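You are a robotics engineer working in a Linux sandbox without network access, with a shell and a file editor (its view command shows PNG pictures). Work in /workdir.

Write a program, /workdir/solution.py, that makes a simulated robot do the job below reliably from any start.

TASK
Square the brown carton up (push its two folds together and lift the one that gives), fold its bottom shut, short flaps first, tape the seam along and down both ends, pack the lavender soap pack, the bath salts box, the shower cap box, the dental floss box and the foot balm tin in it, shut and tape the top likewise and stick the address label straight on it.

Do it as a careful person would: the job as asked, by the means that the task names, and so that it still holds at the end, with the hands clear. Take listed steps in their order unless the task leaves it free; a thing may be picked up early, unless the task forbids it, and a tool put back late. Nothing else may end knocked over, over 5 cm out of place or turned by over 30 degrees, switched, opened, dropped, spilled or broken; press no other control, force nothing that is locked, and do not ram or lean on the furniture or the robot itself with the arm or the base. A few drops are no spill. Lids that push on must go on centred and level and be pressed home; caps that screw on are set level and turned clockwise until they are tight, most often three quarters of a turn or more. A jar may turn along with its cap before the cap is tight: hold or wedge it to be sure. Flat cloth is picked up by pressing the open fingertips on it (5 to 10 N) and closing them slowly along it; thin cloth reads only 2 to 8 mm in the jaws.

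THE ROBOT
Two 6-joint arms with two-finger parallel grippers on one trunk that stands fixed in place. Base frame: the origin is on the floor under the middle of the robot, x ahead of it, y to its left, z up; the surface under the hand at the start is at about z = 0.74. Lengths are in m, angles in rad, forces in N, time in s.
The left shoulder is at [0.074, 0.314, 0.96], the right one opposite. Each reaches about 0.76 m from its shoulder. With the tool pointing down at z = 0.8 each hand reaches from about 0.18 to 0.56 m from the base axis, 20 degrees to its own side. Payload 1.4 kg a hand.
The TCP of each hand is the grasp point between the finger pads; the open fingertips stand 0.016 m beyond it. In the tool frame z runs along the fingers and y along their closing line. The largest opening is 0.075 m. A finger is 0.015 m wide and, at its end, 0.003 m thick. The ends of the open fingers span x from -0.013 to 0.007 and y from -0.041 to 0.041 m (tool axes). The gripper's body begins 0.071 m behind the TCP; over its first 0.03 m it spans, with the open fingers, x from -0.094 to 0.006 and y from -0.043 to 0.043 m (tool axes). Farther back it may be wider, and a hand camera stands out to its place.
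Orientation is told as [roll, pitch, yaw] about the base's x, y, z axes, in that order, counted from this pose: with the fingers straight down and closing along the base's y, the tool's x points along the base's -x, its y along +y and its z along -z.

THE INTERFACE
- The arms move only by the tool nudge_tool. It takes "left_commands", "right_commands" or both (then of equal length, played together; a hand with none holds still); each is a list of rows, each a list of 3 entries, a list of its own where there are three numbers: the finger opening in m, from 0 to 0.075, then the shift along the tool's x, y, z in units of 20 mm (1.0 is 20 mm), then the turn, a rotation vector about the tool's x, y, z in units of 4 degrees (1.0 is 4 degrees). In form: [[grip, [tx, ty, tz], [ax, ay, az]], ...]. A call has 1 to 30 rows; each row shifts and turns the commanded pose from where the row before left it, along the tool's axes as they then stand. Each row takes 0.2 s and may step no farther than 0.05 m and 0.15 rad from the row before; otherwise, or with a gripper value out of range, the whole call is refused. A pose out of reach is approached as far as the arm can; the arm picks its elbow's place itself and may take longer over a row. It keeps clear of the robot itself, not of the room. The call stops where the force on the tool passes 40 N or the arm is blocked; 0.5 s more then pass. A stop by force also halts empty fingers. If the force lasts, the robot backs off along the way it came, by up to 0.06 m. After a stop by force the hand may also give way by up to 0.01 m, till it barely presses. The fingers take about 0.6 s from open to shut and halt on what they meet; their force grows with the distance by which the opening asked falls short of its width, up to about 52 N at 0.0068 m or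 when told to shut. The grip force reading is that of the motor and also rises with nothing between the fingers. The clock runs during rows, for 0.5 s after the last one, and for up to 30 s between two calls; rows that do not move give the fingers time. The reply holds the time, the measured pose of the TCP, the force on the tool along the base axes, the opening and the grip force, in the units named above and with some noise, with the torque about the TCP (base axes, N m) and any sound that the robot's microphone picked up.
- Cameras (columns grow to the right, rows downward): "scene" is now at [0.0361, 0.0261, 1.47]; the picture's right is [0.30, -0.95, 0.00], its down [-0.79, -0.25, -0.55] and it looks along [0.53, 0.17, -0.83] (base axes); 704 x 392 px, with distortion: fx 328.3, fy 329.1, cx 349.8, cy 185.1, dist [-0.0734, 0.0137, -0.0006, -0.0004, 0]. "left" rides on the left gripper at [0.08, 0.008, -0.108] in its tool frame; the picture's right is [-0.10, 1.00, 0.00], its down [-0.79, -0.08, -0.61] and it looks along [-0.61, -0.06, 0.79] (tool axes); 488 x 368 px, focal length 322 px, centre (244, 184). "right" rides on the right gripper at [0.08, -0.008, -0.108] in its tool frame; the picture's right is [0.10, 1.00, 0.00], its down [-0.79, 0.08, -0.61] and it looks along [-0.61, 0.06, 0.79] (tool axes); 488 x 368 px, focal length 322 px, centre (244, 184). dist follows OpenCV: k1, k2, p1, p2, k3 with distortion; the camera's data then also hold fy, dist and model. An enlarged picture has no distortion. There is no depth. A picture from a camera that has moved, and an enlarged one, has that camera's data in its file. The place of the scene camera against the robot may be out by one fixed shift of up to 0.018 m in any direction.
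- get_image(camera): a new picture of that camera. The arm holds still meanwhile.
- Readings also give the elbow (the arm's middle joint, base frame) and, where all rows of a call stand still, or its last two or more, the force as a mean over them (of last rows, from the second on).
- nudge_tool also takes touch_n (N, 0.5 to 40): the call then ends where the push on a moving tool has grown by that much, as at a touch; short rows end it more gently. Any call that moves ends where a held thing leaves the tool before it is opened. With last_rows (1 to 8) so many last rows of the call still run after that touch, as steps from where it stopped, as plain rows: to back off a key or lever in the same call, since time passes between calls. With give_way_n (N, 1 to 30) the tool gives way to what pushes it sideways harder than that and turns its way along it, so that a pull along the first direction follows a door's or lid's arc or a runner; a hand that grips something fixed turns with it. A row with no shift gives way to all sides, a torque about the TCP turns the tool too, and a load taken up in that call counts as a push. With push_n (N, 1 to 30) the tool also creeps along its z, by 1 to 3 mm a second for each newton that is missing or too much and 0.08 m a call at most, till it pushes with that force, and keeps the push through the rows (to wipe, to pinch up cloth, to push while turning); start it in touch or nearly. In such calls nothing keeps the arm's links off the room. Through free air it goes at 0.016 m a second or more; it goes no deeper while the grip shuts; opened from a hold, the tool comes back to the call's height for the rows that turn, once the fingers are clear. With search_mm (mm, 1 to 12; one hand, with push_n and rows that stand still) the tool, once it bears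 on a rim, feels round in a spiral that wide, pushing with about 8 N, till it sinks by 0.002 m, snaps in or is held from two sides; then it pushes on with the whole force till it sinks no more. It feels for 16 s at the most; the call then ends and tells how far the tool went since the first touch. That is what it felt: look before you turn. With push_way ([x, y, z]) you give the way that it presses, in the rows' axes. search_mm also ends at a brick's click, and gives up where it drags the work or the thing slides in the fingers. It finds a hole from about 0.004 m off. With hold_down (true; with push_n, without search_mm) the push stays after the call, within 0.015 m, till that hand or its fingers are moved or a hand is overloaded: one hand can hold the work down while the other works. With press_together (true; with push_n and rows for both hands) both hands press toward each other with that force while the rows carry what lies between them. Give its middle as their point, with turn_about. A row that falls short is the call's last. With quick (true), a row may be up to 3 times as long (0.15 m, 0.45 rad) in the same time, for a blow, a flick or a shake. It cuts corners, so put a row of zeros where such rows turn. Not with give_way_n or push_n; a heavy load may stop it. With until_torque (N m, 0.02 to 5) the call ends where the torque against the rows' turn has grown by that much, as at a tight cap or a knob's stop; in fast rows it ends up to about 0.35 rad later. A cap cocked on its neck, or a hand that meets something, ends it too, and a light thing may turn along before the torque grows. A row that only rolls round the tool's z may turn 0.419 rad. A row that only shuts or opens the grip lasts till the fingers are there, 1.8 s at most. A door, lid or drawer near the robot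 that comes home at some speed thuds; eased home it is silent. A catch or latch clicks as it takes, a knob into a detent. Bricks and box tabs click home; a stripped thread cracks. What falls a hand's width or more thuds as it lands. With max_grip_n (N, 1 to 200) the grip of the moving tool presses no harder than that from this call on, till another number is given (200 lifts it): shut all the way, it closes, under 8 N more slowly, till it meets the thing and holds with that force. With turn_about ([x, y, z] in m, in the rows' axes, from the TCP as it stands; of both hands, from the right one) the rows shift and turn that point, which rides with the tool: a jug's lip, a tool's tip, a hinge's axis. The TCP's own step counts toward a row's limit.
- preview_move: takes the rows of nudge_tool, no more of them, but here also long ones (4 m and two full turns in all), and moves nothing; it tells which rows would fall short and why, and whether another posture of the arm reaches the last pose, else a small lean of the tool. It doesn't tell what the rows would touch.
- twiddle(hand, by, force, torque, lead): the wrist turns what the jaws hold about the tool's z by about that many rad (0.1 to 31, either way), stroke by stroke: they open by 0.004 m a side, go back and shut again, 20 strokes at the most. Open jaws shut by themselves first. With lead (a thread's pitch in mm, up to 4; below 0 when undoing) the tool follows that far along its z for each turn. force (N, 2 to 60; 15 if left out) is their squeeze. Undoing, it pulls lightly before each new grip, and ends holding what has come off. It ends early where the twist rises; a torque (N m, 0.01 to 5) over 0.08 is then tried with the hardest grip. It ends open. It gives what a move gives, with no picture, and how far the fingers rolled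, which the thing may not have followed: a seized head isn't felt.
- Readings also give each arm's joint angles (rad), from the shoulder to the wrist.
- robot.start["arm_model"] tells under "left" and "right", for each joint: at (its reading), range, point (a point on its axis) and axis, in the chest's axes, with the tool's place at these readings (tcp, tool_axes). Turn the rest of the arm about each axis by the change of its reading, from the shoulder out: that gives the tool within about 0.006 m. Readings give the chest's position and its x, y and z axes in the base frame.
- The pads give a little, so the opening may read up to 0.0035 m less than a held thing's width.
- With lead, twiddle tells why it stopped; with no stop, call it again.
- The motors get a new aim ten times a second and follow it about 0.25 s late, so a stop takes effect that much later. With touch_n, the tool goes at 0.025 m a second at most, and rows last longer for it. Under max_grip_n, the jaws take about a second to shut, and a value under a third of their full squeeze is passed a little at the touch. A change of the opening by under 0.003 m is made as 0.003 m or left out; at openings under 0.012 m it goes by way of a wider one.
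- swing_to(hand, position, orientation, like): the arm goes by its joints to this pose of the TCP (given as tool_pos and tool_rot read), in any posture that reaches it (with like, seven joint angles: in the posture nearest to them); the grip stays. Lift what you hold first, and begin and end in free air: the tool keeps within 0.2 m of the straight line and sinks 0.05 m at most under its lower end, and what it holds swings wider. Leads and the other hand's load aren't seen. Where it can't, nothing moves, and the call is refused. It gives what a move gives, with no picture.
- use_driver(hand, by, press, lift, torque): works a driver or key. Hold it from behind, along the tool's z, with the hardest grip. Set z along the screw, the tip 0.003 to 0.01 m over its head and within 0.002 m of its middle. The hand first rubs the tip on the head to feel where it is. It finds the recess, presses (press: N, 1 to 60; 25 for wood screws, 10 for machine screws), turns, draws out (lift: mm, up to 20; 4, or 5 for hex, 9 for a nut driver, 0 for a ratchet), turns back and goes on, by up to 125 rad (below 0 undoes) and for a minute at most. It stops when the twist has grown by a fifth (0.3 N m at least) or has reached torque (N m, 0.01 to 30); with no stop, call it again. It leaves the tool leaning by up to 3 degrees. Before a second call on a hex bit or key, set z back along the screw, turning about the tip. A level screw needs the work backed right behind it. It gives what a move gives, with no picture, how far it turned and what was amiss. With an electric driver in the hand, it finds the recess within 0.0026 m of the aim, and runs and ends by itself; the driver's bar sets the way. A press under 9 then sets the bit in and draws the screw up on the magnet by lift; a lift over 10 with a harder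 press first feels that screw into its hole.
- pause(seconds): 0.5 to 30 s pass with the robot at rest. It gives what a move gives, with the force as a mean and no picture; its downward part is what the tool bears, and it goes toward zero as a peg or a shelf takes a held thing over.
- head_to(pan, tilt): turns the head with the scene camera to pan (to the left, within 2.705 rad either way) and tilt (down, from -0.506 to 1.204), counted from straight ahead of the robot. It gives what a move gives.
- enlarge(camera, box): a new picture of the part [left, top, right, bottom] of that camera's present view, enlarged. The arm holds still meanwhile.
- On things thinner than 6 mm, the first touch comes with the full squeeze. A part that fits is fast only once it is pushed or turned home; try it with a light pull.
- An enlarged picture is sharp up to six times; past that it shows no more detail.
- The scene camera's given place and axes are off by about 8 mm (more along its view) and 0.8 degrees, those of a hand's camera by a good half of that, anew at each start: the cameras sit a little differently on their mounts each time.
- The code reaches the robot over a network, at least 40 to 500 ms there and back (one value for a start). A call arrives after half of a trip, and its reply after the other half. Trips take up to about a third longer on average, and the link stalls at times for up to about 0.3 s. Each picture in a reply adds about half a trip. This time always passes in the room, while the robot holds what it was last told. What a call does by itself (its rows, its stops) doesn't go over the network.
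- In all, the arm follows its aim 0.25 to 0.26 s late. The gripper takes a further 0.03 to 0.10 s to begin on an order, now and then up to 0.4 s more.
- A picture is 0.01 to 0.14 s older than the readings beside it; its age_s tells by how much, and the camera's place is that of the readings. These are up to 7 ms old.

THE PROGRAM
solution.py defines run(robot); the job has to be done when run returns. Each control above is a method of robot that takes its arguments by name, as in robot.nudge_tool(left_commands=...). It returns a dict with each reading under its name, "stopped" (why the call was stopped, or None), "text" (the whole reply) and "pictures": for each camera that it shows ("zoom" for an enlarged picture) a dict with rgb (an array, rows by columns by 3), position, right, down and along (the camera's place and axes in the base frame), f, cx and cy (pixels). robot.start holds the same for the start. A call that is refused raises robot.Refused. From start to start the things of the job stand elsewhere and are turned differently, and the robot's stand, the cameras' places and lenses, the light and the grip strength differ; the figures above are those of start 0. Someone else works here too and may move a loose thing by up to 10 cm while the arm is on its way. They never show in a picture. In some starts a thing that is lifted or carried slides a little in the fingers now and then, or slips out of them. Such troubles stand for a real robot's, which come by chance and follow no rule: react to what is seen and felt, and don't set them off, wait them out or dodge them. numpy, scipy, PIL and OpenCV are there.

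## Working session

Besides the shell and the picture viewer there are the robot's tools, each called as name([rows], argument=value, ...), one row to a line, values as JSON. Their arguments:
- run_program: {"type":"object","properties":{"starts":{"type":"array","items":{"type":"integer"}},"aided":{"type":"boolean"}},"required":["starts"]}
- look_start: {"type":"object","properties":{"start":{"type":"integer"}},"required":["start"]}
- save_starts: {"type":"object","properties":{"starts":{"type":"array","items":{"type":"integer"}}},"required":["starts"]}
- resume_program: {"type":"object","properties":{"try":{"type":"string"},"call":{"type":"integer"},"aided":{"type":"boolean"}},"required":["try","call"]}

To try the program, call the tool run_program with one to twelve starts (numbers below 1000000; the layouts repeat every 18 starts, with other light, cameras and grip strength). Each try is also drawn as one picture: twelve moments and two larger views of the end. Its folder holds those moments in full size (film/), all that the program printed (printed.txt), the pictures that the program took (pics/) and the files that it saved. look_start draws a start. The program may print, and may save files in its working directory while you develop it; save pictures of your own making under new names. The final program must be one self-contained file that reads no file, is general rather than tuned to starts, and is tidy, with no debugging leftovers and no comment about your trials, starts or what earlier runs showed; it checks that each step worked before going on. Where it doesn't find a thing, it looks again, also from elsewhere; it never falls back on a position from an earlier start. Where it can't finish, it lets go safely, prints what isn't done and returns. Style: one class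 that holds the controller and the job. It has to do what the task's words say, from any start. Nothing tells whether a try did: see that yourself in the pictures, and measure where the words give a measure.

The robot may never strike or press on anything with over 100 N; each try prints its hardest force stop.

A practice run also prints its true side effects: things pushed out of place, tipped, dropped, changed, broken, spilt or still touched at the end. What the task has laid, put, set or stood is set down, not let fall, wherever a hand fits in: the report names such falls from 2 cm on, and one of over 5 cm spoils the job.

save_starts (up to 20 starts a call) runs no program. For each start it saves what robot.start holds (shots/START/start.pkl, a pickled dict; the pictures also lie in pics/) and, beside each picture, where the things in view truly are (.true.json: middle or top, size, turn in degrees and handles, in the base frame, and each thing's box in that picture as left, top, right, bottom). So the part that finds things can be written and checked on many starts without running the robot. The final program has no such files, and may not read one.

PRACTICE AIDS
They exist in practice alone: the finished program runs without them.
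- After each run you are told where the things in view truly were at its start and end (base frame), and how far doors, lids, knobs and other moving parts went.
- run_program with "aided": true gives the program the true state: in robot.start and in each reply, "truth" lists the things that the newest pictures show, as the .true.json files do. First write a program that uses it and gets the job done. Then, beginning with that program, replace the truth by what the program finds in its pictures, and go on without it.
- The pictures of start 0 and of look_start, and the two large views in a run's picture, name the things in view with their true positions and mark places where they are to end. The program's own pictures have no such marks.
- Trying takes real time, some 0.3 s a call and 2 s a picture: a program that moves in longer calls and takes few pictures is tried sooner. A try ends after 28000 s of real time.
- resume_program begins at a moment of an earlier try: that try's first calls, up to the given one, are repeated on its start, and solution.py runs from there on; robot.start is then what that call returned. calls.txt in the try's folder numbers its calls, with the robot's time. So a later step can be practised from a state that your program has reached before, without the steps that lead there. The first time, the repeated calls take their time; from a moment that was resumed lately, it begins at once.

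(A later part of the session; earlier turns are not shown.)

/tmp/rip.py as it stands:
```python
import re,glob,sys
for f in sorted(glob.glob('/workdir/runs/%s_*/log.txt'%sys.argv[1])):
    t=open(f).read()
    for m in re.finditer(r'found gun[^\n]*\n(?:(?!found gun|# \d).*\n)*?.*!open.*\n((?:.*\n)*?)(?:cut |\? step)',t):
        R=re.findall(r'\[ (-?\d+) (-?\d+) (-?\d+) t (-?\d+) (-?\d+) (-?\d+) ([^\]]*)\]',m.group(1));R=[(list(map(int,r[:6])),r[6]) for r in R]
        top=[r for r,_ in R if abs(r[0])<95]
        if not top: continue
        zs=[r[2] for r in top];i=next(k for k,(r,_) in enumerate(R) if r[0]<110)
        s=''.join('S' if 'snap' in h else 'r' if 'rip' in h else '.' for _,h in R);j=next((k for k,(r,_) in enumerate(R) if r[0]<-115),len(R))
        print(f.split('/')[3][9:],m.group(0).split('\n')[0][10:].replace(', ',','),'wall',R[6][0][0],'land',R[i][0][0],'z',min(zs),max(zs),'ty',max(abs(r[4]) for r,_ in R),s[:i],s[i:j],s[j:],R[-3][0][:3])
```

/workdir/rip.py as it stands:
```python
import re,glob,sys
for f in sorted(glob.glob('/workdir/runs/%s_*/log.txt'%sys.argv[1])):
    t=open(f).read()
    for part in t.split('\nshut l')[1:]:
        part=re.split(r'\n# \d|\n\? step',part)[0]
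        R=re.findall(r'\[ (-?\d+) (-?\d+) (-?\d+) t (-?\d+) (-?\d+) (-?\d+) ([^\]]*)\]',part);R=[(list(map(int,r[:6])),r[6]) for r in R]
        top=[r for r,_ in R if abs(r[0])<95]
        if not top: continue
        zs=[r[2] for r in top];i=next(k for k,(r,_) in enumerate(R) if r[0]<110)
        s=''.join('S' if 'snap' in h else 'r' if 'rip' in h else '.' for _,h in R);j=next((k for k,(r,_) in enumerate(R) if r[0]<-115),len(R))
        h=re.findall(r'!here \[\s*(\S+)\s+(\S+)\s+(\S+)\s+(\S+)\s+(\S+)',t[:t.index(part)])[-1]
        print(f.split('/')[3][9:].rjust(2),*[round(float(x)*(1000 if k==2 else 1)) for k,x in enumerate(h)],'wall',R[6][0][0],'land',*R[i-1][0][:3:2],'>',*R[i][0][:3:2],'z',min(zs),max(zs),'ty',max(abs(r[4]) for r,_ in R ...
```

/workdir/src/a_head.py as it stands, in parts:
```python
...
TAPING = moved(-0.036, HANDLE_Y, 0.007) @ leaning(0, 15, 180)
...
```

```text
truly, at the end (base frame, m): brown carton middle [0.376, -0.069, 0.742], turned -95.0 degrees; lavender soap pack middle [0.288, 0.191, 0.754], turned -162.0 degrees; brown carton inside top [0.332, -0.066, 0.818], turned -95.0 degrees; bath salts box middle [0.366, 0.095, 0.759], turned -100.0 degrees; shower cap box middle [0.446, 0.114, 0.751], turned -127.0 degrees; dental floss box middle [0.268, 0.339, 0.75], turned 151.0 degrees; foot balm tin middle [0.399, 0.204, 0.752], turned -50.0 degrees; address label middle [0.574, -0.249, 0.815], turned -71.0 degrees; brown carton back bottom flap middle [0.284, -0.212, 0.776], turned to -40.5 degrees (shut 90.0, open 0.0); brown carton right bottom flap middle [0.276, -0.247, 0.744], turned to -0.1 degrees (shut 90.0, open 0.0); brown carton back wall middle [0.364, -0.219, 0.751], turned to 178.0 degrees (shut 90.0, open 0.0); brown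 carton front bottom flap middle [0.288, -0.062, 0.743], turned to 1.2 degrees (shut 90.0, open 0.0); brown carton back top flap middle [0.452, -0.226, 0.751], turned to -0.5 degrees (shut 90.0, open 0.0); brown carton left bottom flap middle [0.294, -0.027, 0.749], turned to -1.0 degrees (shut 90.0, open 0.0); brown carton left wall middle [0.379, -0.034, 0.748], turned to 2.0 degrees (shut 90.0, open 0.0); brown carton front top flap middle [0.465, -0.077, 0.742], turned to 0.5 degrees (shut 90.0, open 0.0)
truly, parts that move: brown carton left wall turns from 90 (shut) to 0 (open) degrees: 2 at the start, 2 to 4.4 on the way, 2 at the end; brown carton left bottom flap turns from 90 (shut) to 0 (open) degrees: 0 at the start, -1.1 to 0 on the way, -1 at the end; brown carton front bottom flap turns from 90 (shut) to 0 (open) degrees: 0 at the start, 0 to 1.4 on the way, 1.2 at the end; brown carton back wall turns from 90 (shut) to 0 (open) degrees: 178 at the start, 175.6 to 178 on the way, 178 at the end; brown carton back bottom flap turns from 90 (shut) to 0 (open) degrees: 0 at the start, -85.7 to 0.4 on the way, -40.5 at the end; brown carton left top flap turns from 90 (shut) to 0 (open) degrees: 0 at the start, -0.3 to 0 on the way, -0.3 at the end; brown carton front top flap turns from 90 (shut) to 0 (open) degrees: 0 at the start, 0 to 0.7 on the way, 0.5 at the end; brown carton back top flap turns from 90 (shut) to 0 (open) degrees: 0 at the start, -0.6 to 0 on the way, -0.5 at the end
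?said right hand out of reach, approached as far as the arm can: row 2 (row 2: the arm would meet the robot's body;  raise_flap:1489 square_up:1628
? step 2 the back flap has not come up square_up:1628 raise_flap:1508
? step 2 there is no room to square the carton up square_up:1630 plan_squaring:1571 demand:884
? step 2 the left hand does not get the front flap square_up:1648 join_in:1615
?said right hand out of reach, approached as far as the arm can: row 2 (row 2: the arm would meet the robot's body;  raise_flap:1489 square_up:1628
? step 2 the arm was stopped: stopped in row 3 (right hand): the held thing left the tool; the commanded pose is now the measured one square_up:1628 raise_flap:1490 follow:798 play:788

start 14: the program ran to its end; ended at 1489 s after 757 calls; force stops 0; side effects: none; picture: runs/117_start14/film.png
truly, at the start (base frame, m): brown carton middle [0.429, -0.108, 0.742], turned -83.0 degrees; lavender soap pack middle [0.305, 0.27, 0.754], turned 131.0 degrees; brown carton inside top [0.385, -0.114, 0.818], turned -83.0 degrees; bath salts box middle [0.377, 0.169, 0.759], turned 103.0 degrees; shower cap box middle [0.46, 0.124, 0.751], turned 115.0 degrees; dental floss box middle [0.401, 0.303, 0.75], turned -9.0 degrees; foot balm tin middle [0.355, 0.064, 0.752], turned 88.0 degrees; address label middle [0.651, -0.292, 0.815], turned -56.0 degrees; brown carton front bottom flap middle [0.341, -0.12, 0.742], turned to 0.0 degrees (shut 90.0, open 0.0); brown carton left bottom flap middle [0.34, -0.085, 0.748], turned to 0.0 degrees (shut 90.0, open 0.0); brown carton back bottom flap middle [0.36, -0.269, 0.751], turned to 0.0 degrees (shut 90.0, open 0.0); brown carton left wall middle [0.424, -0.074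, 0.748], turned to 2.0 degrees (shut 90.0, open 0.0); brown carton back wall middle [0.448, -0.257, 0.751], turned to 178.0 degrees (shut 90.0, open 0.0); brown carton left top flap middle [0.509, -0.063, 0.748], turned to 0.0 degrees (shut 90.0, open 0.0); brown carton front top flap middle [0.517, -0.097, 0.742], turned to 0.0 degrees (shut 90.0, open 0.0); brown carton back top flap middle [0.536, -0.246, 0.751], turned to 0.0 degrees (shut 90.0, open 0.0)
truly, at the end (base frame, m): brown carton middle [0.349, -0.275, 0.792], turned 125.0 degrees; address label middle [0.394, -0.247, 0.845], turned -141.0 degrees; brown carton front top flap middle [0.38, -0.253, 0.843], turned to 90.2 degrees (shut 90.0, open 0.0); wall lamp plug middle [0.548, 0.462, 1.122], turned -90.0 degrees; brown carton left top flap middle [0.455, -0.291, 0.839], turned to 90.0 degrees (shut 90.0, open 0.0); brown carton right top flap middle [0.37, -0.171, 0.839], turned to 90.0 degrees (shut 90.0, open 0.0); brown carton left wall middle [0.476, -0.323, 0.792], turned to 90.5 degrees (shut 90.0, open 0.0); brown carton back top flap middle [0.444, -0.21, 0.843], turned to 90.3 degrees (shut 90.0, open 0.0); brown carton right wall middle [0.348, -0.139, 0.792], turned to 90.5 degrees (shut 90.0, open 0.0); blue tape gun middle [0.498, -0.511, 0.769], turned 23.0 degrees; brown carton back wall middle [0.476, -0.188, 0.792], turned to 89.5 degrees (shut 90.0, open 0.0)
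truly, parts that move: brown carton front bottom flap turns from 90 (shut) to 0 (open) degrees: 0 at the start, -12.1 to 90.4 on the way, 90 at the end; brown carton left bottom flap turns from 90 (shut) to 0 (open) degrees: 0 at the start, 0 to 153.7 on the way, 89.7 at the end; brown carton back bottom flap turns from 90 (shut) to 0 (open) degrees: 0 at the start, -77.4 to 90.4 on the way, 90 at the end; brown carton left wall turns from 90 (shut) to 0 (open) degrees: 2 at the start, 2 to 135 on the way, 90.5 at the end; brown carton back wall turns from 90 (shut) to 0 (open) degrees: 178 at the start, 45 to 178 on the way, 89.5 at the end; brown carton left top flap turns from 90 (shut) to 0 (open) degrees: 0 at the start, -20.2 to 134.3 on the way, 90 at the end; brown carton front top flap turns from 90 (shut) to 0 (open) degrees: 0 at the start, -2.8 to 90.3 on the way, 90.2 at the end; brown carton back top flap turns from 90 (shut) to 0 (open) degrees: 0 at the start, -1.3 to 90.3 on the way, 90.3 at the end
? step 10 the hand catches on the carton with the shower cap box pack:2545
The carton is packed, taped and labelled.

start 13: the program ran to its end; ended at 1258 s after 607 calls; force stops 0; side effects: pc carton left top is still touched; pc carton right top is still touched; picture: runs/117_start13/film.png
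truly, at the start (base frame, m): brown carton middle [0.428, -0.11, 0.742], turned -103.0 degrees; lavender soap pack middle [0.347, 0.072, 0.754], turned 123.0 degrees; brown carton inside top [0.384, -0.099, 0.818], turned -103.0 degrees; bath salts box middle [0.486, 0.066, 0.759], turned -7.0 degrees; shower cap box middle [0.446, 0.258, 0.751], turned -111.0 degrees; dental floss box middle [0.29, 0.272, 0.75], turned -25.0 degrees; foot balm tin middle [0.385, 0.172, 0.752], turned -78.0 degrees; address label middle [0.665, -0.236, 0.815], turned -117.0 degrees; brown carton front bottom flap middle [0.341, -0.089, 0.742], turned to 0.0 degrees (shut 90.0, open 0.0); brown carton left bottom flap middle [0.353, -0.056, 0.748], turned to 0.0 degrees (shut 90.0, open 0.0); brown carton back bottom flap middle [0.307, -0.235, 0.751], turned to 0.0 degrees (shut 90.0, open 0.0); brown carton left wall middle [0.436, -0.075, 0.748], turned to 2.0 degrees (shut 90.0, open 0.0); brown carton back wall middle [0.394, -0.256, 0.751], turned to 178.0 degrees (shut 90.0, open 0.0); brown carton left top flap middle [0.518, -0.095, 0.748], turned to 0.0 degrees (shut 90.0, open 0.0); brown carton front top flap middle [0.514, -0.13, 0.742], turned to 0.0 degrees (shut 90.0, open 0.0); brown carton back top flap middle [0.48, -0.276, 0.751], turned to 0.0 degrees (shut 90.0, open 0.0)
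truly, at the end (base frame, m): brown carton middle [0.306, -0.179, 0.792], turned 80.0 degrees; lavender soap pack middle [0.347, -0.134, 0.785], turned -98.0 degrees; bath salts box middle [0.337, -0.234, 0.766], turned -94.0 degrees; dental floss box middle [0.438, -0.126, 0.757], turned -100.0 degrees; foot balm tin middle [0.426, -0.196, 0.756], turned -144.0 degrees; address label middle [0.665, -0.236, 0.815], turned -117.0 degrees; brown carton left top flap middle [0.367, -0.272, 0.812], turned to 134.4 degrees (shut 90.0, open 0.0); brown carton right top flap middle [0.397, -0.116, 0.831], turned to 101.8 degrees (shut 90.0, open 0.0); brown carton left wall middle [0.364, -0.299, 0.792], turned to 87.5 degrees (shut 90.0, open 0.0); brown carton left bottom flap middle [0.369, -0.261, 0.745], turned to 89.7 degrees (shut 90.0, open 0.0); brown carton right wall middle [0.402, -0.079, 0.792], turned to 87.5 degrees (shut 90.0, open 0.0); brown carton back top flap middle [0.46, -0.199, 0.881], turned to -1.4 degrees (shut 90.0, open 0.0); brown carton right bottom flap middle [0.396, -0.117, 0.745], turned to 89.7 degrees (shut 90.0, open 0.0); brown carton back wall middle [0.459, -0.199, 0.792], turned to 92.5 degrees (shut 90.0, open 0.0); brown carton back bottom flap middle [0.421, -0.192, 0.742], turned to 90.0 degrees (shut 90.0, open 0.0); brown carton front top flap middle [0.306, -0.179, 0.881], turned to -1.0 degrees (shut 90.0, open 0.0)
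truly, parts that move: brown carton front bottom flap turns from 90 (shut) to 0 (open) degrees: 0 at the start, -14 to 90.4 on the way, 90 at the end; brown carton left bottom flap turns from 90 (shut) to 0 (open) degrees: 0 at the start, -0.1 to 150.8 on the way, 89.7 at the end; brown carton back bottom flap turns from 90 (shut) to 0 (open) degrees: 0 at the start, -88 to 90.4 on the way, 90 at the end; brown carton left wall turns from 90 (shut) to 0 (open) degrees: 2 at the start, 2 to 135 on the way, 87.5 at the end; brown carton back wall turns from 90 (shut) to 0 (open) degrees: 178 at the start, 45 to 178 on the way, 92.5 at the end; brown carton left top flap turns from 90 (shut) to 0 (open) degrees: 0 at the start, -21.3 to 134.4 on the way, 134.4 at the end; brown carton front top flap turns from 90 (shut) to 0 (open) degrees: 0 at the start, -2.4 to 1.5 on the way, -1 at the end; brown carton back top flap turns from 90 (shut) to 0 (open) degrees: 0 at the start, -1.8 to 2 on the way, -1.4 at the end
?said right hand out of reach, approached as far as the arm can: row 3 (row 3: the arm would meet the robot's body;  raise_flap:1489 square_up:1628
? step 8 the arm was stopped: stopped in row 6 (left hand): the held thing left the tool; the commanded pose is now the measured one pack:2532 take:2116 move:805 follow:798
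?face lavender soap pack [50, 28, 75] [87, 87, 74, 21]
? step 13 the short flaps do not fold fold_short_flaps:1714
?look again 0.02548136238925075
? step 13 the short flaps do not fold fold_short_flaps:1714
? step 13 the short flaps do not fold fold_short_flaps:1714
? step 13 the short flaps do not fold fold_short_flaps:1714

start 37: the program ran to its end; ended at 1514 s after 746 calls; force stops 0; side effects: none; picture: runs/117_start37/film.png
truly, at the start (base frame, m): lavender soap pack middle [0.289, 0.158, 0.754], turned -56.0 degrees; brown carton inside top [0.473, -0.135, 0.818], turned -85.0 degrees; bath salts box middle [0.363, 0.059, 0.759], turned -101.0 degrees; shower cap box middle [0.474, 0.295, 0.751], turned 76.0 degrees; dental floss box middle [0.406, 0.175, 0.75], turned 119.0 degrees; foot balm tin middle [0.486, 0.14, 0.752], turned 167.0 degrees; address label middle [0.692, -0.28, 0.815], turned -90.0 degrees; brown carton left bottom flap middle [0.429, -0.103, 0.748], turned to 0.0 degrees (shut 90.0, open 0.0); brown carton right bottom flap middle [0.448, -0.323, 0.744], turned to -0.0 degrees (shut 90.0, open 0.0); brown carton back bottom flap middle [0.441, -0.288, 0.751], turned to 0.0 degrees (shut 90.0, open 0.0); brown carton front bottom flap middle [0.428, -0.139, 0.742], turned to 0.0 degrees (shut 90.0, open 0.0); brown carton left wall middle [0.514, -0.096, 0.748], turned to 2.0 degrees (shut 90.0, open 0.0); blue tape gun middle [0.556, -0.496, 0.769], turned 14.0 degrees; brown carton back wall middle [0.53, -0.281, 0.751], turned to 178.0 degrees (shut 90.0, open 0.0); brown carton left top flap middle [0.599, -0.089, 0.748], turned to 0.0 degrees (shut 90.0, open 0.0); brown carton front top flap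 middle [0.605, -0.124, 0.742], turned to 0.0 degrees (shut 90.0, open 0.0)
truly, at the end (base frame, m): brown carton middle [0.432, -0.184, 0.792], turned 149.0 degrees; address label middle [0.455, -0.145, 0.845], turned -121.0 degrees; wall lamp plug middle [0.548, 0.462, 1.122], turned -90.0 degrees; brown carton front top flap middle [0.451, -0.151, 0.843], turned to 90.2 degrees (shut 90.0, open 0.0); brown carton right top flap middle [0.409, -0.08, 0.839], turned to 90.0 degrees (shut 90.0, open 0.0); blue tape gun middle [0.552, -0.497, 0.769], turned 15.0 degrees; brown carton left top flap middle [0.535, -0.156, 0.839], turned to 90.0 degrees (shut 90.0, open 0.0); wall lamp cord middle [0.545, 0.396, 1.343]; brown carton right wall middle [0.377, -0.06, 0.792], turned to 90.6 degrees (shut 90.0, open 0.0); brown carton back top flap middle [0.493, -0.086, 0.843], turned to 90.3 degrees (shut 90.0, open 0.0)
truly, parts that move: brown carton left bottom flap turns from 90 (shut) to 0 (open) degrees: 0 at the start, -0.3 to 154.6 on the way, 89.7 at the end; brown carton right bottom flap turns from 90 (shut) to 0 (open) degrees: -0 at the start, -0.1 to 156.6 on the way, 89.7 at the end; brown carton back bottom flap turns from 90 (shut) to 0 (open) degrees: 0 at the start, -73.6 to 90.4 on the way, 90 at the end; brown carton front bottom flap turns from 90 (shut) to 0 (open) degrees: 0 at the start, -5.6 to 90.4 on the way, 90 at the end; brown carton left wall turns from 90 (shut) to 0 (open) degrees: 2 at the start, 2 to 135 on the way, 90.6 at the end; brown carton back wall turns from 90 (shut) to 0 (open) degrees: 178 at the start, 45 to 178 on the way, 89.4 at the end; brown carton left top flap turns from 90 (shut) to 0 (open) degrees: 0 at the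 start, -18.3 to 134.1 on the way, 90 at the end; brown carton front top flap turns from 90 (shut) to 0 (open) degrees: 0 at the start, -2.4 to 90.3 on the way, 90.2 at the end
The carton is packed, taped and labelled.

start 6: the program ran to its end; ended at 121 s after 98 calls; force stops 0; side effects: none; picture: runs/117_start6/film.png
truly, at the start (base frame, m): lavender soap pack middle [0.339, -0.041, 0.754], turned 102.0 degrees; brown carton inside top [0.209, -0.213, 0.818], turned -140.0 degrees; bath salts box middle [0.385, -0.117, 0.759], turned -140.0 degrees; shower cap box middle [0.449, -0.18, 0.751], turned -132.0 degrees; dental floss box middle [0.518, -0.11, 0.75], turned 18.0 degrees; foot balm tin middle [0.419, 0.04, 0.752], turned -81.0 degrees; address label middle [0.251, -0.619, 0.815], turned -135.0 degrees; brown carton left top flap middle [0.32, -0.289, 0.748], turned to 0.0 degrees (shut 90.0, open 0.0); brown carton left wall middle [0.265, -0.224, 0.748], turned to 2.0 degrees (shut 90.0, open 0.0); brown carton front top flap middle [0.295, -0.315, 0.742], turned to 0.0 degrees (shut 90.0, open 0.0); brown carton left bottom flap middle [0.21, -0.159, 0.748], turned to 0.0 degrees (shut 90.0, open 0.0); brown carton back top flap middle [0.181, -0.412, 0.751], turned to 0.0 degrees (shut 90.0, open 0.0); brown carton front bottom flap middle [0.18, -0.179, 0.742], turned to 0.0 degrees (shut 90.0, open 0.0); brown carton back wall middle [0.124, -0.344, 0.751], turned to 178.0 degrees (shut 90.0, open 0.0); label feeder middle [0.269, -0.637, 0.777], turned -135.0 degrees
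truly, at the end (base frame, m): brown carton middle [0.238, -0.247, 0.742], turned -140.0 degrees; lavender soap pack middle [0.339, -0.041, 0.754], turned 102.0 degrees; brown carton inside top [0.209, -0.213, 0.818], turned -140.0 degrees; bath salts box middle [0.385, -0.117, 0.759], turned -140.0 degrees; shower cap box middle [0.449, -0.18, 0.751], turned -132.0 degrees; dental floss box middle [0.518, -0.11, 0.75], turned 18.0 degrees; foot balm tin middle [0.419, 0.04, 0.752], turned -81.0 degrees; address label middle [0.251, -0.619, 0.815], turned -135.0 degrees; brown carton back top flap middle [0.181, -0.412, 0.751], turned to 0.0 degrees (shut 90.0, open 0.0); brown carton front top flap middle [0.295, -0.315, 0.742], turned to 0.0 degrees (shut 90.0, open 0.0); brown carton back wall middle [0.124, -0.344, 0.751], turned to 178.0 degrees (shut 90.0, open 0.0); brown carton left top flap middle [0.32, -0.289, 0.748], turned to 0.0 degrees (shut 90.0, open 0.0); brown carton left wall middle [0.265, -0.224, 0.748], turned to 2.0 degrees (shut 90.0, open 0.0); label feeder middle [0.269, -0.637, 0.777], turned -135.0 degrees; brown carton back bottom flap middle [0.066, -0.276, 0.751], turned to 0.0 degrees (shut 90.0, open 0.0); brown carton front bottom flap middle [0.18, -0.179, 0.742], turned to 0.0 degrees (shut 90.0, open 0.0)
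truly, parts that move: brown carton left top flap turns from 90 (shut) to 0 (open) degrees: 0 at the start, 0 to 0 on the way, 0 at the end; brown carton left wall turns from 90 (shut) to 0 (open) degrees: 2 at the start, 2 to 2 on the way, 2 at the end; brown carton front top flap turns from 90 (shut) to 0 (open) degrees: 0 at the start, 0 to 0 on the way, 0 at the end; brown carton left bottom flap turns from 90 (shut) to 0 (open) degrees: 0 at the start, 0 to 0 on the way, 0 at the end; brown carton back top flap turns from 90 (shut) to 0 (open) degrees: 0 at the start, 0 to 0 on the way, 0 at the end; brown carton front bottom flap turns from 90 (shut) to 0 (open) degrees: 0 at the start, 0 to 0 on the way, 0 at the end; brown carton back wall turns from 90 (shut) to 0 (open) degrees: 178 at the start, 178 to 178 on the way, 178 at the end; brown carton back bottom flap turns from 90 (shut) to 0 (open) degrees: 0 at the start, 0 to 0 on the way, 0 at the end
? step 0 the right hand has no view of the carton look_round:1144 calibrate:1340
? step 0 the right hand has no view of the carton look_round:1144 calibrate:1340
? step 0 the right hand has no view of the carton look_round:1144 calibrate:1340
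? step 0 the right hand has no view of the carton look_round:1144 calibrate:1340

start 57: the program ran to its end; ended at 1578 s after 718 calls; force stops 0; side effects: none; picture: runs/117_start57/film.png
truly, at the start (base frame, m): brown carton middle [0.379, 0.023, 0.742], turned -77.0 degrees; lavender soap pack middle [0.339, 0.287, 0.754], turned -87.0 degrees; brown carton inside top [0.336, 0.013, 0.818], turned -77.0 degrees; bath salts box middle [0.438, 0.247, 0.759], turned -167.0 degrees; shower cap box middle [0.44, 0.381, 0.751], turned 96.0 degrees; dental floss box middle [0.333, 0.392, 0.75], turned -95.0 degrees; foot balm tin middle [0.546, 0.271, 0.752], turned 167.0 degrees; brown carton front bottom flap middle [0.292, 0.003, 0.742], turned to 0.0 degrees (shut 90.0, open 0.0); brown carton left bottom flap middle [0.288, 0.038, 0.748], turned to 0.0 degrees (shut 90.0, open 0.0); brown carton left wall middle [0.371, 0.057, 0.748], turned to 2.0 degrees (shut 90.0, open 0.0); brown carton back bottom flap middle [0.325, -0.143, 0.751], turned to 0.0 degrees (shut 90.0, open 0.0); brown carton back wall middle [0.412, -0.124, 0.751], turned to 178.0 degrees (shut 90.0, open 0.0); brown carton left top flap middle [0.454, 0.076, 0.748], turned to 0.0 degrees (shut 90.0, open 0.0); brown carton front top flap middle [0.466, 0.042, 0.742], turned to 0.0 degrees (shut 90.0, open 0.0); brown carton back top flap middle [0.499, -0.104, 0.751], turned to 0.0 degrees (shut 90.0, open 0.0)
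truly, at the end (base frame, m): brown carton middle [0.44, 0.027, 0.792], turned 170.0 degrees; address label middle [0.446, 0.076, 0.845], turned -99.0 degrees; brown carton right top flap middle [0.381, 0.114, 0.839], turned to 90.0 degrees (shut 90.0, open 0.0); brown carton right wall middle [0.343, 0.121, 0.792], turned to 90.5 degrees (shut 90.0, open 0.0); brown carton back top flap middle [0.46, 0.14, 0.843], turned to 90.3 degrees (shut 90.0, open 0.0); brown carton back wall middle [0.467, 0.178, 0.792], turned to 89.5 degrees (shut 90.0, open 0.0); blue tape gun middle [0.552, -0.366, 0.769], turned -10.0 degrees; wall lamp plug middle [0.598, 0.612, 1.122], turned -90.0 degrees; brown carton front top flap middle [0.446, 0.064, 0.843], turned to 90.2 degrees (shut 90.0, open 0.0)
truly, parts that move: brown carton front bottom flap turns from 90 (shut) to 0 (open) degrees: 0 at the start, -10.3 to 90.4 on the way, 90 at the end; brown carton left bottom flap turns from 90 (shut) to 0 (open) degrees: 0 at the start, -1 to 154.1 on the way, 89.7 at the end; brown carton left wall turns from 90 (shut) to 0 (open) degrees: 2 at the start, 2 to 135 on the way, 90.5 at the end; brown carton back bottom flap turns from 90 (shut) to 0 (open) degrees: 0 at the start, -78.3 to 90.4 on the way, 90 at the end; brown carton back wall turns from 90 (shut) to 0 (open) degrees: 178 at the start, 45 to 178 on the way, 89.5 at the end; brown carton left top flap turns from 90 (shut) to 0 (open) degrees: 0 at the start, -19.1 to 134.2 on the way, 90 at the end; brown carton front top flap turns from 90 (shut) to 0 (open) degrees: 0 at the start, -3.4 to 90.3 on the way, 90.2 at the end; brown carton back top flap turns from 90 (shut) to 0 (open) degrees: 0 at the start, -2.2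 to 90.3 on the way, 90.3 at the end
?handover
?handover
? step 12 the foot balm tin is not between the fingers pack:2532 take:2111 check_grip:2125
?still gun [11, -12, 0] 0.029595118461308988
? step 16 the gun has been moved tape:2355 take:2106
The carton is packed, taped and labelled.

start 58: the program ran to its end; ended at 1578 s after 696 calls; force stops 0; side effects: none; picture: runs/117_start58/film.png
truly, at the start (base frame, m): lavender soap pack middle [0.452, 0.09, 0.754], turned 168.0 degrees; brown carton inside top [0.483, -0.123, 0.818], turned -110.0 degrees; bath salts box middle [0.505, 0.294, 0.759], turned 38.0 degrees; shower cap box middle [0.504, 0.202, 0.751], turned -28.0 degrees; dental floss box middle [0.374, 0.248, 0.75], turned -8.0 degrees; foot balm tin middle [0.4, 0.169, 0.752], turned -94.0 degrees; address label middle [0.714, -0.321, 0.815], turned -95.0 degrees; wall lamp plug middle [0.598, 0.462, 1.122], turned -90.0 degrees; brown carton right bottom flap middle [0.38, -0.282, 0.744], turned to -0.0 degrees (shut 90.0, open 0.0); brown carton right wall middle [0.46, -0.312, 0.744], turned to 2.0 degrees (shut 90.0, open 0.0); brown carton back bottom flap middle [0.389, -0.248, 0.751], turned to 0.0 degrees (shut 90.0, open 0.0); brown carton back wall middle [0.472, -0.279, 0.751], turned to 178.0 degrees (shut 90.0, open 0.0); blue tape gun middle [0.608, -0.544, 0.769], turned 7.0 degrees; brown carton back top flap middle [0.555, -0.31, 0.751], turned to 0.0 degrees (shut 90.0, open 0.0)
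truly, at the end (base frame, m): brown carton middle [0.415, -0.187, 0.792], turned 143.0 degrees; address label middle [0.442, -0.148, 0.845], turned -127.0 degrees; wall lamp plug middle [0.598, 0.462, 1.122], turned -90.0 degrees; brown carton front top flap middle [0.438, -0.156, 0.843], turned to 90.2 degrees (shut 90.0, open 0.0); brown carton left top flap middle [0.521, -0.17, 0.839], turned to 90.0 degrees (shut 90.0, open 0.0); brown carton right top flap middle [0.403, -0.082, 0.839], turned to 90.0 degrees (shut 90.0, open 0.0); brown carton front bottom flap middle [0.438, -0.156, 0.742], turned to 90.0 degrees (shut 90.0, open 0.0); brown carton back top flap middle [0.486, -0.095, 0.843], turned to 90.3 degrees (shut 90.0, open 0.0); brown carton left wall middle [0.551, -0.193, 0.792], turned to 90.5 degrees (shut 90.0, open 0.0); brown carton right wall middle [0.372, -0.058, 0.792], turned to 90.5 degrees (shut 90.0, open 0.0)
truly, parts that move: brown carton right bottom flap turns from 90 (shut) to 0 (open) degrees: -0 at the start, -0.1 to 151.9 on the way, 89.7 at the end; brown carton right wall turns from 90 (shut) to 0 (open) degrees: 2 at the start, 2 to 135 on the way, 90.5 at the end; brown carton back bottom flap turns from 90 (shut) to 0 (open) degrees: 0 at the start, -77.5 to 90.4 on the way, 90 at the end; brown carton back wall turns from 90 (shut) to 0 (open) degrees: 178 at the start, 45 to 178 on the way, 89.5 at the end; brown carton back top flap turns from 90 (shut) to 0 (open) degrees: 0 at the start, -1.6 to 90.3 on the way, 90.3 at the end; brown carton left bottom flap turns from 90 (shut) to 0 (open) degrees: 0 at the start, 0 to 154.9 on the way, 89.7 at the end; brown carton front bottom flap turns from 90 (shut) to 0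 (open) degrees: 0 at the start, -8.5 to 90.4 on the way, 90 at the end; brown carton left wall turns from 90 (shut) to 0 (open) degrees: 2 at the start, 2 to 135 on the way, 90.5 at the end
The carton is packed, taped and labelled.

start 62: the program ran to its end; ended at 774 s after 270 calls; force stops 0; side effects: none; picture: runs/117_start62/film.png
truly, at the start (base frame, m): brown carton middle [0.451, -0.115, 0.742], turned 7.0 degrees; lavender soap pack middle [0.319, 0.248, 0.754], turned -105.0 degrees; brown carton inside top [0.456, -0.159, 0.818], turned 7.0 degrees; bath salts box middle [0.408, 0.332, 0.759], turned -54.0 degrees; shower cap box middle [0.413, 0.115, 0.751], turned 127.0 degrees; dental floss box middle [0.465, 0.225, 0.75], turned -3.0 degrees; foot balm tin middle [0.546, 0.294, 0.752], turned -44.0 degrees; address label middle [0.753, -0.276, 0.815], turned -83.0 degrees; wall lamp plug middle [0.598, 0.512, 1.122], turned -90.0 degrees; blue tape gun middle [0.533, -0.349, 0.769], turned -3.0 degrees; brown carton left bottom flap middle [0.426, -0.204, 0.748], turned to 0.0 degrees (shut 90.0, open 0.0); brown carton front bottom flap middle [0.461, -0.203, 0.742], turned to 0.0 degrees (shut 90.0, open 0.0); brown carton left wall middle [0.416, -0.119, 0.748], turned to 2.0 degrees (shut 90.0, open 0.0)
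truly, at the end (base frame, m): brown carton middle [0.48, -0.118, 0.866], turned 144.0 degrees; lavender soap pack middle [0.319, 0.248, 0.754], turned -105.0 degrees; brown carton inside top [0.435, -0.18, 0.911], turned 144.0 degrees; bath salts box middle [0.408, 0.332, 0.759], turned -54.0 degrees; shower cap box middle [0.426, 0.134, 0.751], turned 159.0 degrees; dental floss box middle [0.465, 0.225, 0.75], turned -3.0 degrees; foot balm tin middle [0.546, 0.294, 0.752], turned -44.0 degrees; address label middle [0.753, -0.276, 0.815], turned -83.0 degrees; brown carton back bottom flap middle [0.402, -0.215, 0.941], turned to 50.8 degrees (shut 90.0, open 0.0); brown carton back wall middle [0.385, -0.239, 0.866], turned to 92.6 degrees (shut 90.0, open 0.0); brown carton right bottom flap middle [0.372, -0.136, 0.911], turned to 93.1 degrees (shut 90.0, open 0.0); brown carton back top flap middle [0.385, -0.238, 0.778], turned to 0.6 degrees (shut 90.0, open 0.0); brown carton left bottom flap middle [0.493, -0.22, 0.912], turned to 91.8 degrees (shut 90.0, open 0.0); brown carton right wall middle [0.341, -0.113, 0.866], turned to 87.4 degrees (shut 90.0, open 0.0); brown carton front bottom flap middle [0.463, -0.142, 0.941], turned to 50.6 degrees (shut 90.0, open 0.0); brown carton left wall middle [0.523, -0.243, 0.866], turned to 87.4 degrees (shut 90.0, open 0.0)
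truly, parts that move: brown carton left bottom flap turns from 90 (shut) to 0 (open) degrees: 0 at the start, -0.2 to 152.3 on the way, 91.8 at the end; brown carton front bottom flap turns from 90 (shut) to 0 (open) degrees: 0 at the start, -9.2 to 90.4 on the way, 50.6 at the end; brown carton left wall turns from 90 (shut) to 0 (open) degrees: 2 at the start, 2 to 135 on the way, 87.4 at the end; brown carton front top flap turns from 90 (shut) to 0 (open) degrees: 0 at the start, -1.2 to 1.8 on the way, 0.7 at the end; brown carton back top flap turns from 90 (shut) to 0 (open) degrees: 0 at the start, -0.6 to 1.2 on the way, 0.6 at the end; brown carton left top flap turns from 90 (shut) to 0 (open) degrees: 0 at the start, -0.6 to 0 on the way, -0.6 at the end; brown carton right top flap turns from 90 (shut) to 0 (open) degrees: -0 at the start, -0 to 0.9 on the way, 0.9 at the end; brown carton back wall turns from 90 (shut) to 0 (open) degrees: 178 at the start, 45 to 178 on the way, 92.6 at the end
? step 6 the tape gun has shifted in the fingers tape:2358 line_up:2271
? step 6 the right hand cannot reach that far tape:2355 take:2104 travel:952
? step 6 the right hand cannot reach that far tape:2355 take:2104 travel:952
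? step 6 the right hand cannot reach that far tape:2355 take:2104 travel:952

start 65: the program ran to its end; ended at 1787 s after 795 calls; force stops 0; side effects: none; picture: runs/117_start65/film.png
truly, at the start (base frame, m): brown carton middle [0.37, -0.054, 0.742], turned -74.0 degrees; lavender soap pack middle [0.371, 0.216, 0.754], turned 108.0 degrees; brown carton inside top [0.328, -0.066, 0.818], turned -74.0 degrees; bath salts box middle [0.341, 0.342, 0.759], turned -155.0 degrees; shower cap box middle [0.45, 0.168, 0.751], turned 82.0 degrees; dental floss box middle [0.227, 0.081, 0.75], turned -163.0 degrees; foot balm tin middle [0.236, 0.22, 0.752], turned 171.0 degrees; address label middle [0.625, -0.309, 0.815], turned -89.0 degrees; brown carton front bottom flap middle [0.285, -0.079, 0.742], turned to 0.0 degrees (shut 90.0, open 0.0); brown carton left bottom flap middle [0.279, -0.044, 0.748], turned to 0.0 degrees (shut 90.0, open 0.0); brown carton back bottom flap middle [0.327, -0.223, 0.751], turned to 0.0 degrees (shut 90.0, open 0.0); brown carton left wall middle [0.361, -0.02, 0.748], turned to 2.0 degrees (shut 90.0, open 0.0); brown carton back wall middle [0.412, -0.198, 0.751], turned to 178.0 degrees (shut 90.0, open 0.0); brown carton front top flap middle [0.456, -0.029, 0.742], turned to 0.0 degrees (shut 90.0, open 0.0); brown carton left top flap middle [0.442, 0.003, 0.748], turned to 0.0 degrees (shut 90.0, open 0.0); brown carton back top flap middle [0.497, -0.174, 0.751], turned to 0.0 degrees (shut 90.0, open 0.0)
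truly, at the end (base frame, m): brown carton middle [0.374, -0.169, 0.792], turned 127.0 degrees; address label middle [0.412, -0.146, 0.845], turned -143.0 degrees; wall lamp plug middle [0.498, 0.462, 1.122], turned -90.0 degrees; brown carton front top flap middle [0.404, -0.147, 0.843], turned to 90.2 degrees (shut 90.0, open 0.0); blue tape gun middle [0.482, -0.51, 0.769], turned 16.0 degrees; brown carton left top flap middle [0.48, -0.183, 0.839], turned to 89.9 degrees (shut 90.0, open 0.0); brown carton left wall middle [0.503, -0.214, 0.792], turned to 90.5 degrees (shut 90.0, open 0.0); wall lamp cord middle [0.495, 0.396, 1.343]; brown carton right top flap middle [0.391, -0.065, 0.839], turned to 89.9 degrees (shut 90.0, open 0.0); brown carton back top flap middle [0.467, -0.102, 0.843], turned to 90.2 degrees (shut 90.0, open 0.0)
truly, parts that move: brown carton front bottom flap turns from 90 (shut) to 0 (open) degrees: 0 at the start, -7.6 to 90.4 on the way, 90 at the end; brown carton left bottom flap turns from 90 (shut) to 0 (open) degrees: 0 at the start, -1.9 to 153.9 on the way, 89.7 at the end; brown carton back bottom flap turns from 90 (shut) to 0 (open) degrees: 0 at the start, -87.1 to 90.4 on the way, 90 at the end; brown carton left wall turns from 90 (shut) to 0 (open) degrees: 2 at the start, 2 to 135 on the way, 90.5 at the end; brown carton back wall turns from 90 (shut) to 0 (open) degrees: 178 at the start, 45 to 178 on the way, 89.5 at the end; brown carton front top flap turns from 90 (shut) to 0 (open) degrees: 0 at the start, -4.7 to 90.3 on the way, 90.2 at the end; brown carton left top flap turns from 90 (shut) to 0 (open) degrees: 0 at the start, -18.4 to 134.3 on the way, 89.9 at the end; brown carton back top flap turns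 from 90 (shut) to 0 (open) degrees: 0 at the start, -2.4 to 90.3 on the way, 90.2 at the end
?said right hand out of reach, approached as far as the arm can: row 27 (row 27: the arm would meet the robot's body travel:969 square_up:1631
? step 8 the lavender soap pack is not between the fingers pack:2532 take:2111 check_grip:2125
?said left hand out of reach, approached as far as the arm can: row 1 (row 1: the arm can't take that pose from this grip:801 release:2128 let_go:2671
?desync left [-91, 58, 9, -24, -66, -99]
?said the left forearm leant on something, up to 7 N lift_gun:2420 tape:2363
?said the left forearm leant on something, up to 7 N ease_off:1977 tape:2365
The carton is packed, taped and labelled.

start 66: the program ran to its end; ended at 1550 s after 692 calls; force stops 0; side effects: none; picture: runs/117_start66/film.png
truly, at the start (base frame, m): lavender soap pack middle [0.315, 0.339, 0.754], turned -87.0 degrees; brown carton inside top [0.451, 0.034, 0.818], turned -113.0 degrees; bath salts box middle [0.483, 0.214, 0.759], turned -175.0 degrees; shower cap box middle [0.44, 0.417, 0.751], turned 140.0 degrees; dental floss box middle [0.393, 0.258, 0.75], turned -84.0 degrees; foot balm tin middle [0.32, 0.158, 0.752], turned 117.0 degrees; address label middle [0.671, -0.206, 0.815], turned -61.0 degrees; blue tape gun middle [0.447, -0.381, 0.769], turned 2.0 degrees; brown carton left bottom flap middle [0.428, 0.083, 0.748], turned to 0.0 degrees (shut 90.0, open 0.0); brown carton front bottom flap middle [0.41, 0.052, 0.742], turned to 0.0 degrees (shut 90.0, open 0.0); brown carton left wall middle [0.506, 0.049, 0.748], turned to 2.0 degrees (shut 90.0, open 0.0); brown carton right wall middle [0.418, -0.153, 0.744],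 turned to 2.0 degrees (shut 90.0, open 0.0); brown carton right bottom flap middle [0.341, -0.12, 0.744], turned to -0.0 degrees (shut 90.0, open 0.0); brown carton back wall middle [0.432, -0.121, 0.751], turned to 178.0 degrees (shut 90.0, open 0.0); brown carton back bottom flap middle [0.351, -0.086, 0.751], turned to 0.0 degrees (shut 90.0, open 0.0); brown carton back top flap middle [0.514, -0.156, 0.751], turned to 0.0 degrees (shut 90.0, open 0.0)
truly, at the end (base frame, m): brown carton middle [0.382, -0.211, 0.792], turned 131.0 degrees; address label middle [0.417, -0.18, 0.845], turned -138.0 degrees; blue tape gun middle [0.439, -0.378, 0.769], turned 4.0 degrees; brown carton front top flap middle [0.411, -0.186, 0.843], turned to 90.2 degrees (shut 90.0, open 0.0); wall lamp plug middle [0.548, 0.562, 1.122], turned -90.0 degrees; brown carton left top flap middle [0.489, -0.216, 0.839], turned to 89.9 degrees (shut 90.0, open 0.0); brown carton right top flap middle [0.391, -0.106, 0.839], turned to 90.0 degrees (shut 90.0, open 0.0); brown carton left wall middle [0.514, -0.245, 0.792], turned to 90.8 degrees (shut 90.0, open 0.0); brown carton back top flap middle [0.47, -0.136, 0.843], turned to 90.3 degrees (shut 90.0, open 0.0); brown carton right wall middle [0.367, -0.077, 0.792], turned to 90.8 degrees (shut 90.0, open 0.0)
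truly, parts that move: brown carton left bottom flap turns from 90 (shut) to 0 (open) degrees: 0 at the start, 0 to 154.2 on the way, 89.7 at the end; brown carton front bottom flap turns from 90 (shut) to 0 (open) degrees: 0 at the start, -12.8 to 90.4 on the way, 90 at the end; brown carton left wall turns from 90 (shut) to 0 (open) degrees: 2 at the start, 2 to 135 on the way, 90.8 at the end; brown carton right wall turns from 90 (shut) to 0 (open) degrees: 2 at the start, 2 to 135 on the way, 90.8 at the end; brown carton right bottom flap turns from 90 (shut) to 0 (open) degrees: -0 at the start, -0 to 152.7 on the way, 89.7 at the end; brown carton back wall turns from 90 (shut) to 0 (open) degrees: 178 at the start, 45 to 178 on the way, 89.2 at the end; brown carton back bottom flap turns from 90 (shut) to 0 (open) degrees: 0 at the start, -79.2 to 90.4 on the way, 90 at the end; brown carton back top flap turns from 90 (shut) to 0 (open) degrees: 0 at the start, -1.4 to 90.3 on the way, 90.3 at the end
The carton is packed, taped and labelled.
```

```bash
cd /workdir
python3 rip.py 117 | cut -c1-170; grep -o '!offset.*' runs/117_*/log.txt | sed 's/runs.117_start//;s/.log.txt:!offset//' | tr '\n' ';'; echo; grep -h '!tail' runs/117_*/log.txt | cut -c1-42 | tr '\n' ' '
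```

```text
13 94 94 48 88 23 wall 136 land 115 14 > 108 16 z 6 13 ty 11 ............rr.r........... ....r.....rr.rrr.r.rr.r.r.r...... .......r.r.r..S. -56
14 94 88 42 85 28 wall 136 land 115 7 > 103 9 z 4 7 ty 10 ..........r.r.r.......... ....r....r.rr.rr.r.rr.r.r..r..... ......r.r.r..S. -60
14 92 92 50 87 35 wall 137 land 115 5 > 104 9 z 4 8 ty 12 ..........r.r.r....... ......r.....r.rrr.r.rr.r.rr....... .......r..rr.SS -57
37 93 93 50 87 31 wall 137 land 117 8 > 103 10 z 6 9 ty 7 ..........r.r.r.....r.... ..........rrr.rr.r.rr.r.r.r...... ....r.rr...S. -56
37 92 87 47 85 36 wall 134 land 118 8 > 98 11 z 8 10 ty 12 ..........r..rr........ r............rrr.r.rr.rr.r.r....... r...r.rrS..S. -55
41 91 95 48 90 33 wall 144 land 116 12 > 105 12 z 8 15 ty 11 ...........r..rr.......... ..r.......rrr.rr.rr.r.r.r..r.... ....r..r...S. -56
41 94 91 50 90 34 wall 146 land 119 8 > 101 12 z 9 14 ty 9 ...........r..rr........ .......r....r.r.rr.r.rr.r.rr.....r. ....r.r.rS.S. -57
46 99 93 17 89 36 wall 136 land 119 8 > 102 9 z 5 7 ty 9 ..........r..rr.......... ...r.....r.rr.r.rr.r.r.r.r.r..... ....r.r.r..S. -55
46 85 85 37 90 35 wall 135 land 116 8 > 108 9 z 5 7 ty 13 .........r..r.r.......... .....r....rr.rrr.r.r.rr.r..r.... ....r.rr.S. -57
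57 89 87 49 89 31 wall 137 land 113 14 > 108 14 z 11 14 ty 10 ...........r.rr............ ...r.....r.rr.rr.rr.r.rr..r..... ...r.r.r...S. -57
57 91 89 42 89 35 wall 134 land 116 11 > 108 11 z 8 13 ty 8 .........r...rr......r... .........r.r.r..r.r.rr.r.r..r.. ....rr.rS..S. -56
58 91 87 48 85 38 wall 136 land 113 13 > 104 13 z 10 13 ty 9 ..........r..rr......r.... .........r.rr.rr.r.rr.r.r.r..... ....r.rr..S. -55
58 94 96 50 86 33 wall 134 land 115 17 > 107 15 z 12 15 ty 8 ..........r.Sr.r.......r... ..........rrr.r.r.rr.r.rr...r... ....rr.rS.S. -58
65 93 82 50 84 33 wall 136 land 112 17 > 102 16 z 9 11 ty 7 ............rr.r........... ....r.....rr.rrr.r.rr.r.r..r..... ....r.r.r...S. -56
65 90 88 50 86 32 wall 137 land 112 13 > 104 13 z 9 11 ty 12 ..........r..rr............ ....r.....rr.r.rr.rr.r.rr....... ......r.rrS..S. -57
66 92 74 48 80 29 wall 137 land 118 8 > 103 9 z 7 9 ty 12 ..........r..rr......... ....r.....rr.rrr.r.rr.rr..r..... ....r.rr...S. -59
66 90 90 46 88 37 wall 137 land 111 9 > 106 9 z 7 9 ty 9 ..........r.r.r........... ...r.....rr.rr.rr.r.r.rr...r... ....r.rrS..S. -56
13 [-2, 1, 0] [17, 94];14 [1, 0, -4] [14, 93];14 [-2, -4, -4] [19, 84];37 [-5, 3, 3] [14, 82];37 [-2, 3, 4] [18, 94];41 [5, 0, -4] [23, 83];41 [-3, 0, -3] [23, 93];41 [6, 0, -2] [21, 93];41 [-1, -1, -1] [21, 93];46 [-3, -2, -3] [18, 90];46 [44, -3, -3] [22, 1];57 [2, -3, -3] [23, 57];57 [-1, -2, -3] [23, 66];58 [-3, -2, -4] [19, 88];58 [-1, -3, -4] [19, 94];62 [12, 0, -1] [19, 77];65 [-4, 2, 2] [16, 94];65 [-9, -2, -3] [21, 91];66 [-3, -1, -2] [18, 65];66 [-3, -1, -3] [22, 75];
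!tail [24, 24, 24, 24, 24, 19, 9, 9, 9, 9, !tail [24, 24, 24, 24, 24, 18, 9, 9, 9, 9, !tail [18, 17, 18, 17, 17, 16, 16, 16, 9,  !tail [24, 24, 23, 23, 23, 19, 9, 9, 9, 9, !tail [22, 22, 22, 21, 21, 21, 20, 20, 9,  !tail [24, 24, 25, 24, 24, 18, 9, 9, 9, 9, !tail [20, 19, 20, 20, 20, 18, 18, 18, 9,  !tail [24, 23, 24, 24, 23, 21, 9, 9, 9, 9, !tail [23, 23, 23, 22, 21, 21, 20, 19, 9,  !tail [24, 24, 24, 23, 23, 18, 10, 10, 10, !tail [19, 19, 18, 18, 18, 18, 17, 17, 11, !tail [23, 21, 21, 21, 21, 19, 9, 8, 9, 8, !tail [19, 19, 19, 19, 19, 18, 18, 17, 8,  !tail [25, 24, 24, 24, 24, 21, 9, 10, 9, 1 !tail [18, 18, 18, 18, 18, 18, 17, 16, 9,  !tail [24, 24, 23, 25, 24, 21, 10, 10, 10, !tail [19, 19, 19, 20, 19, 17, 17, 16, 10, 
```

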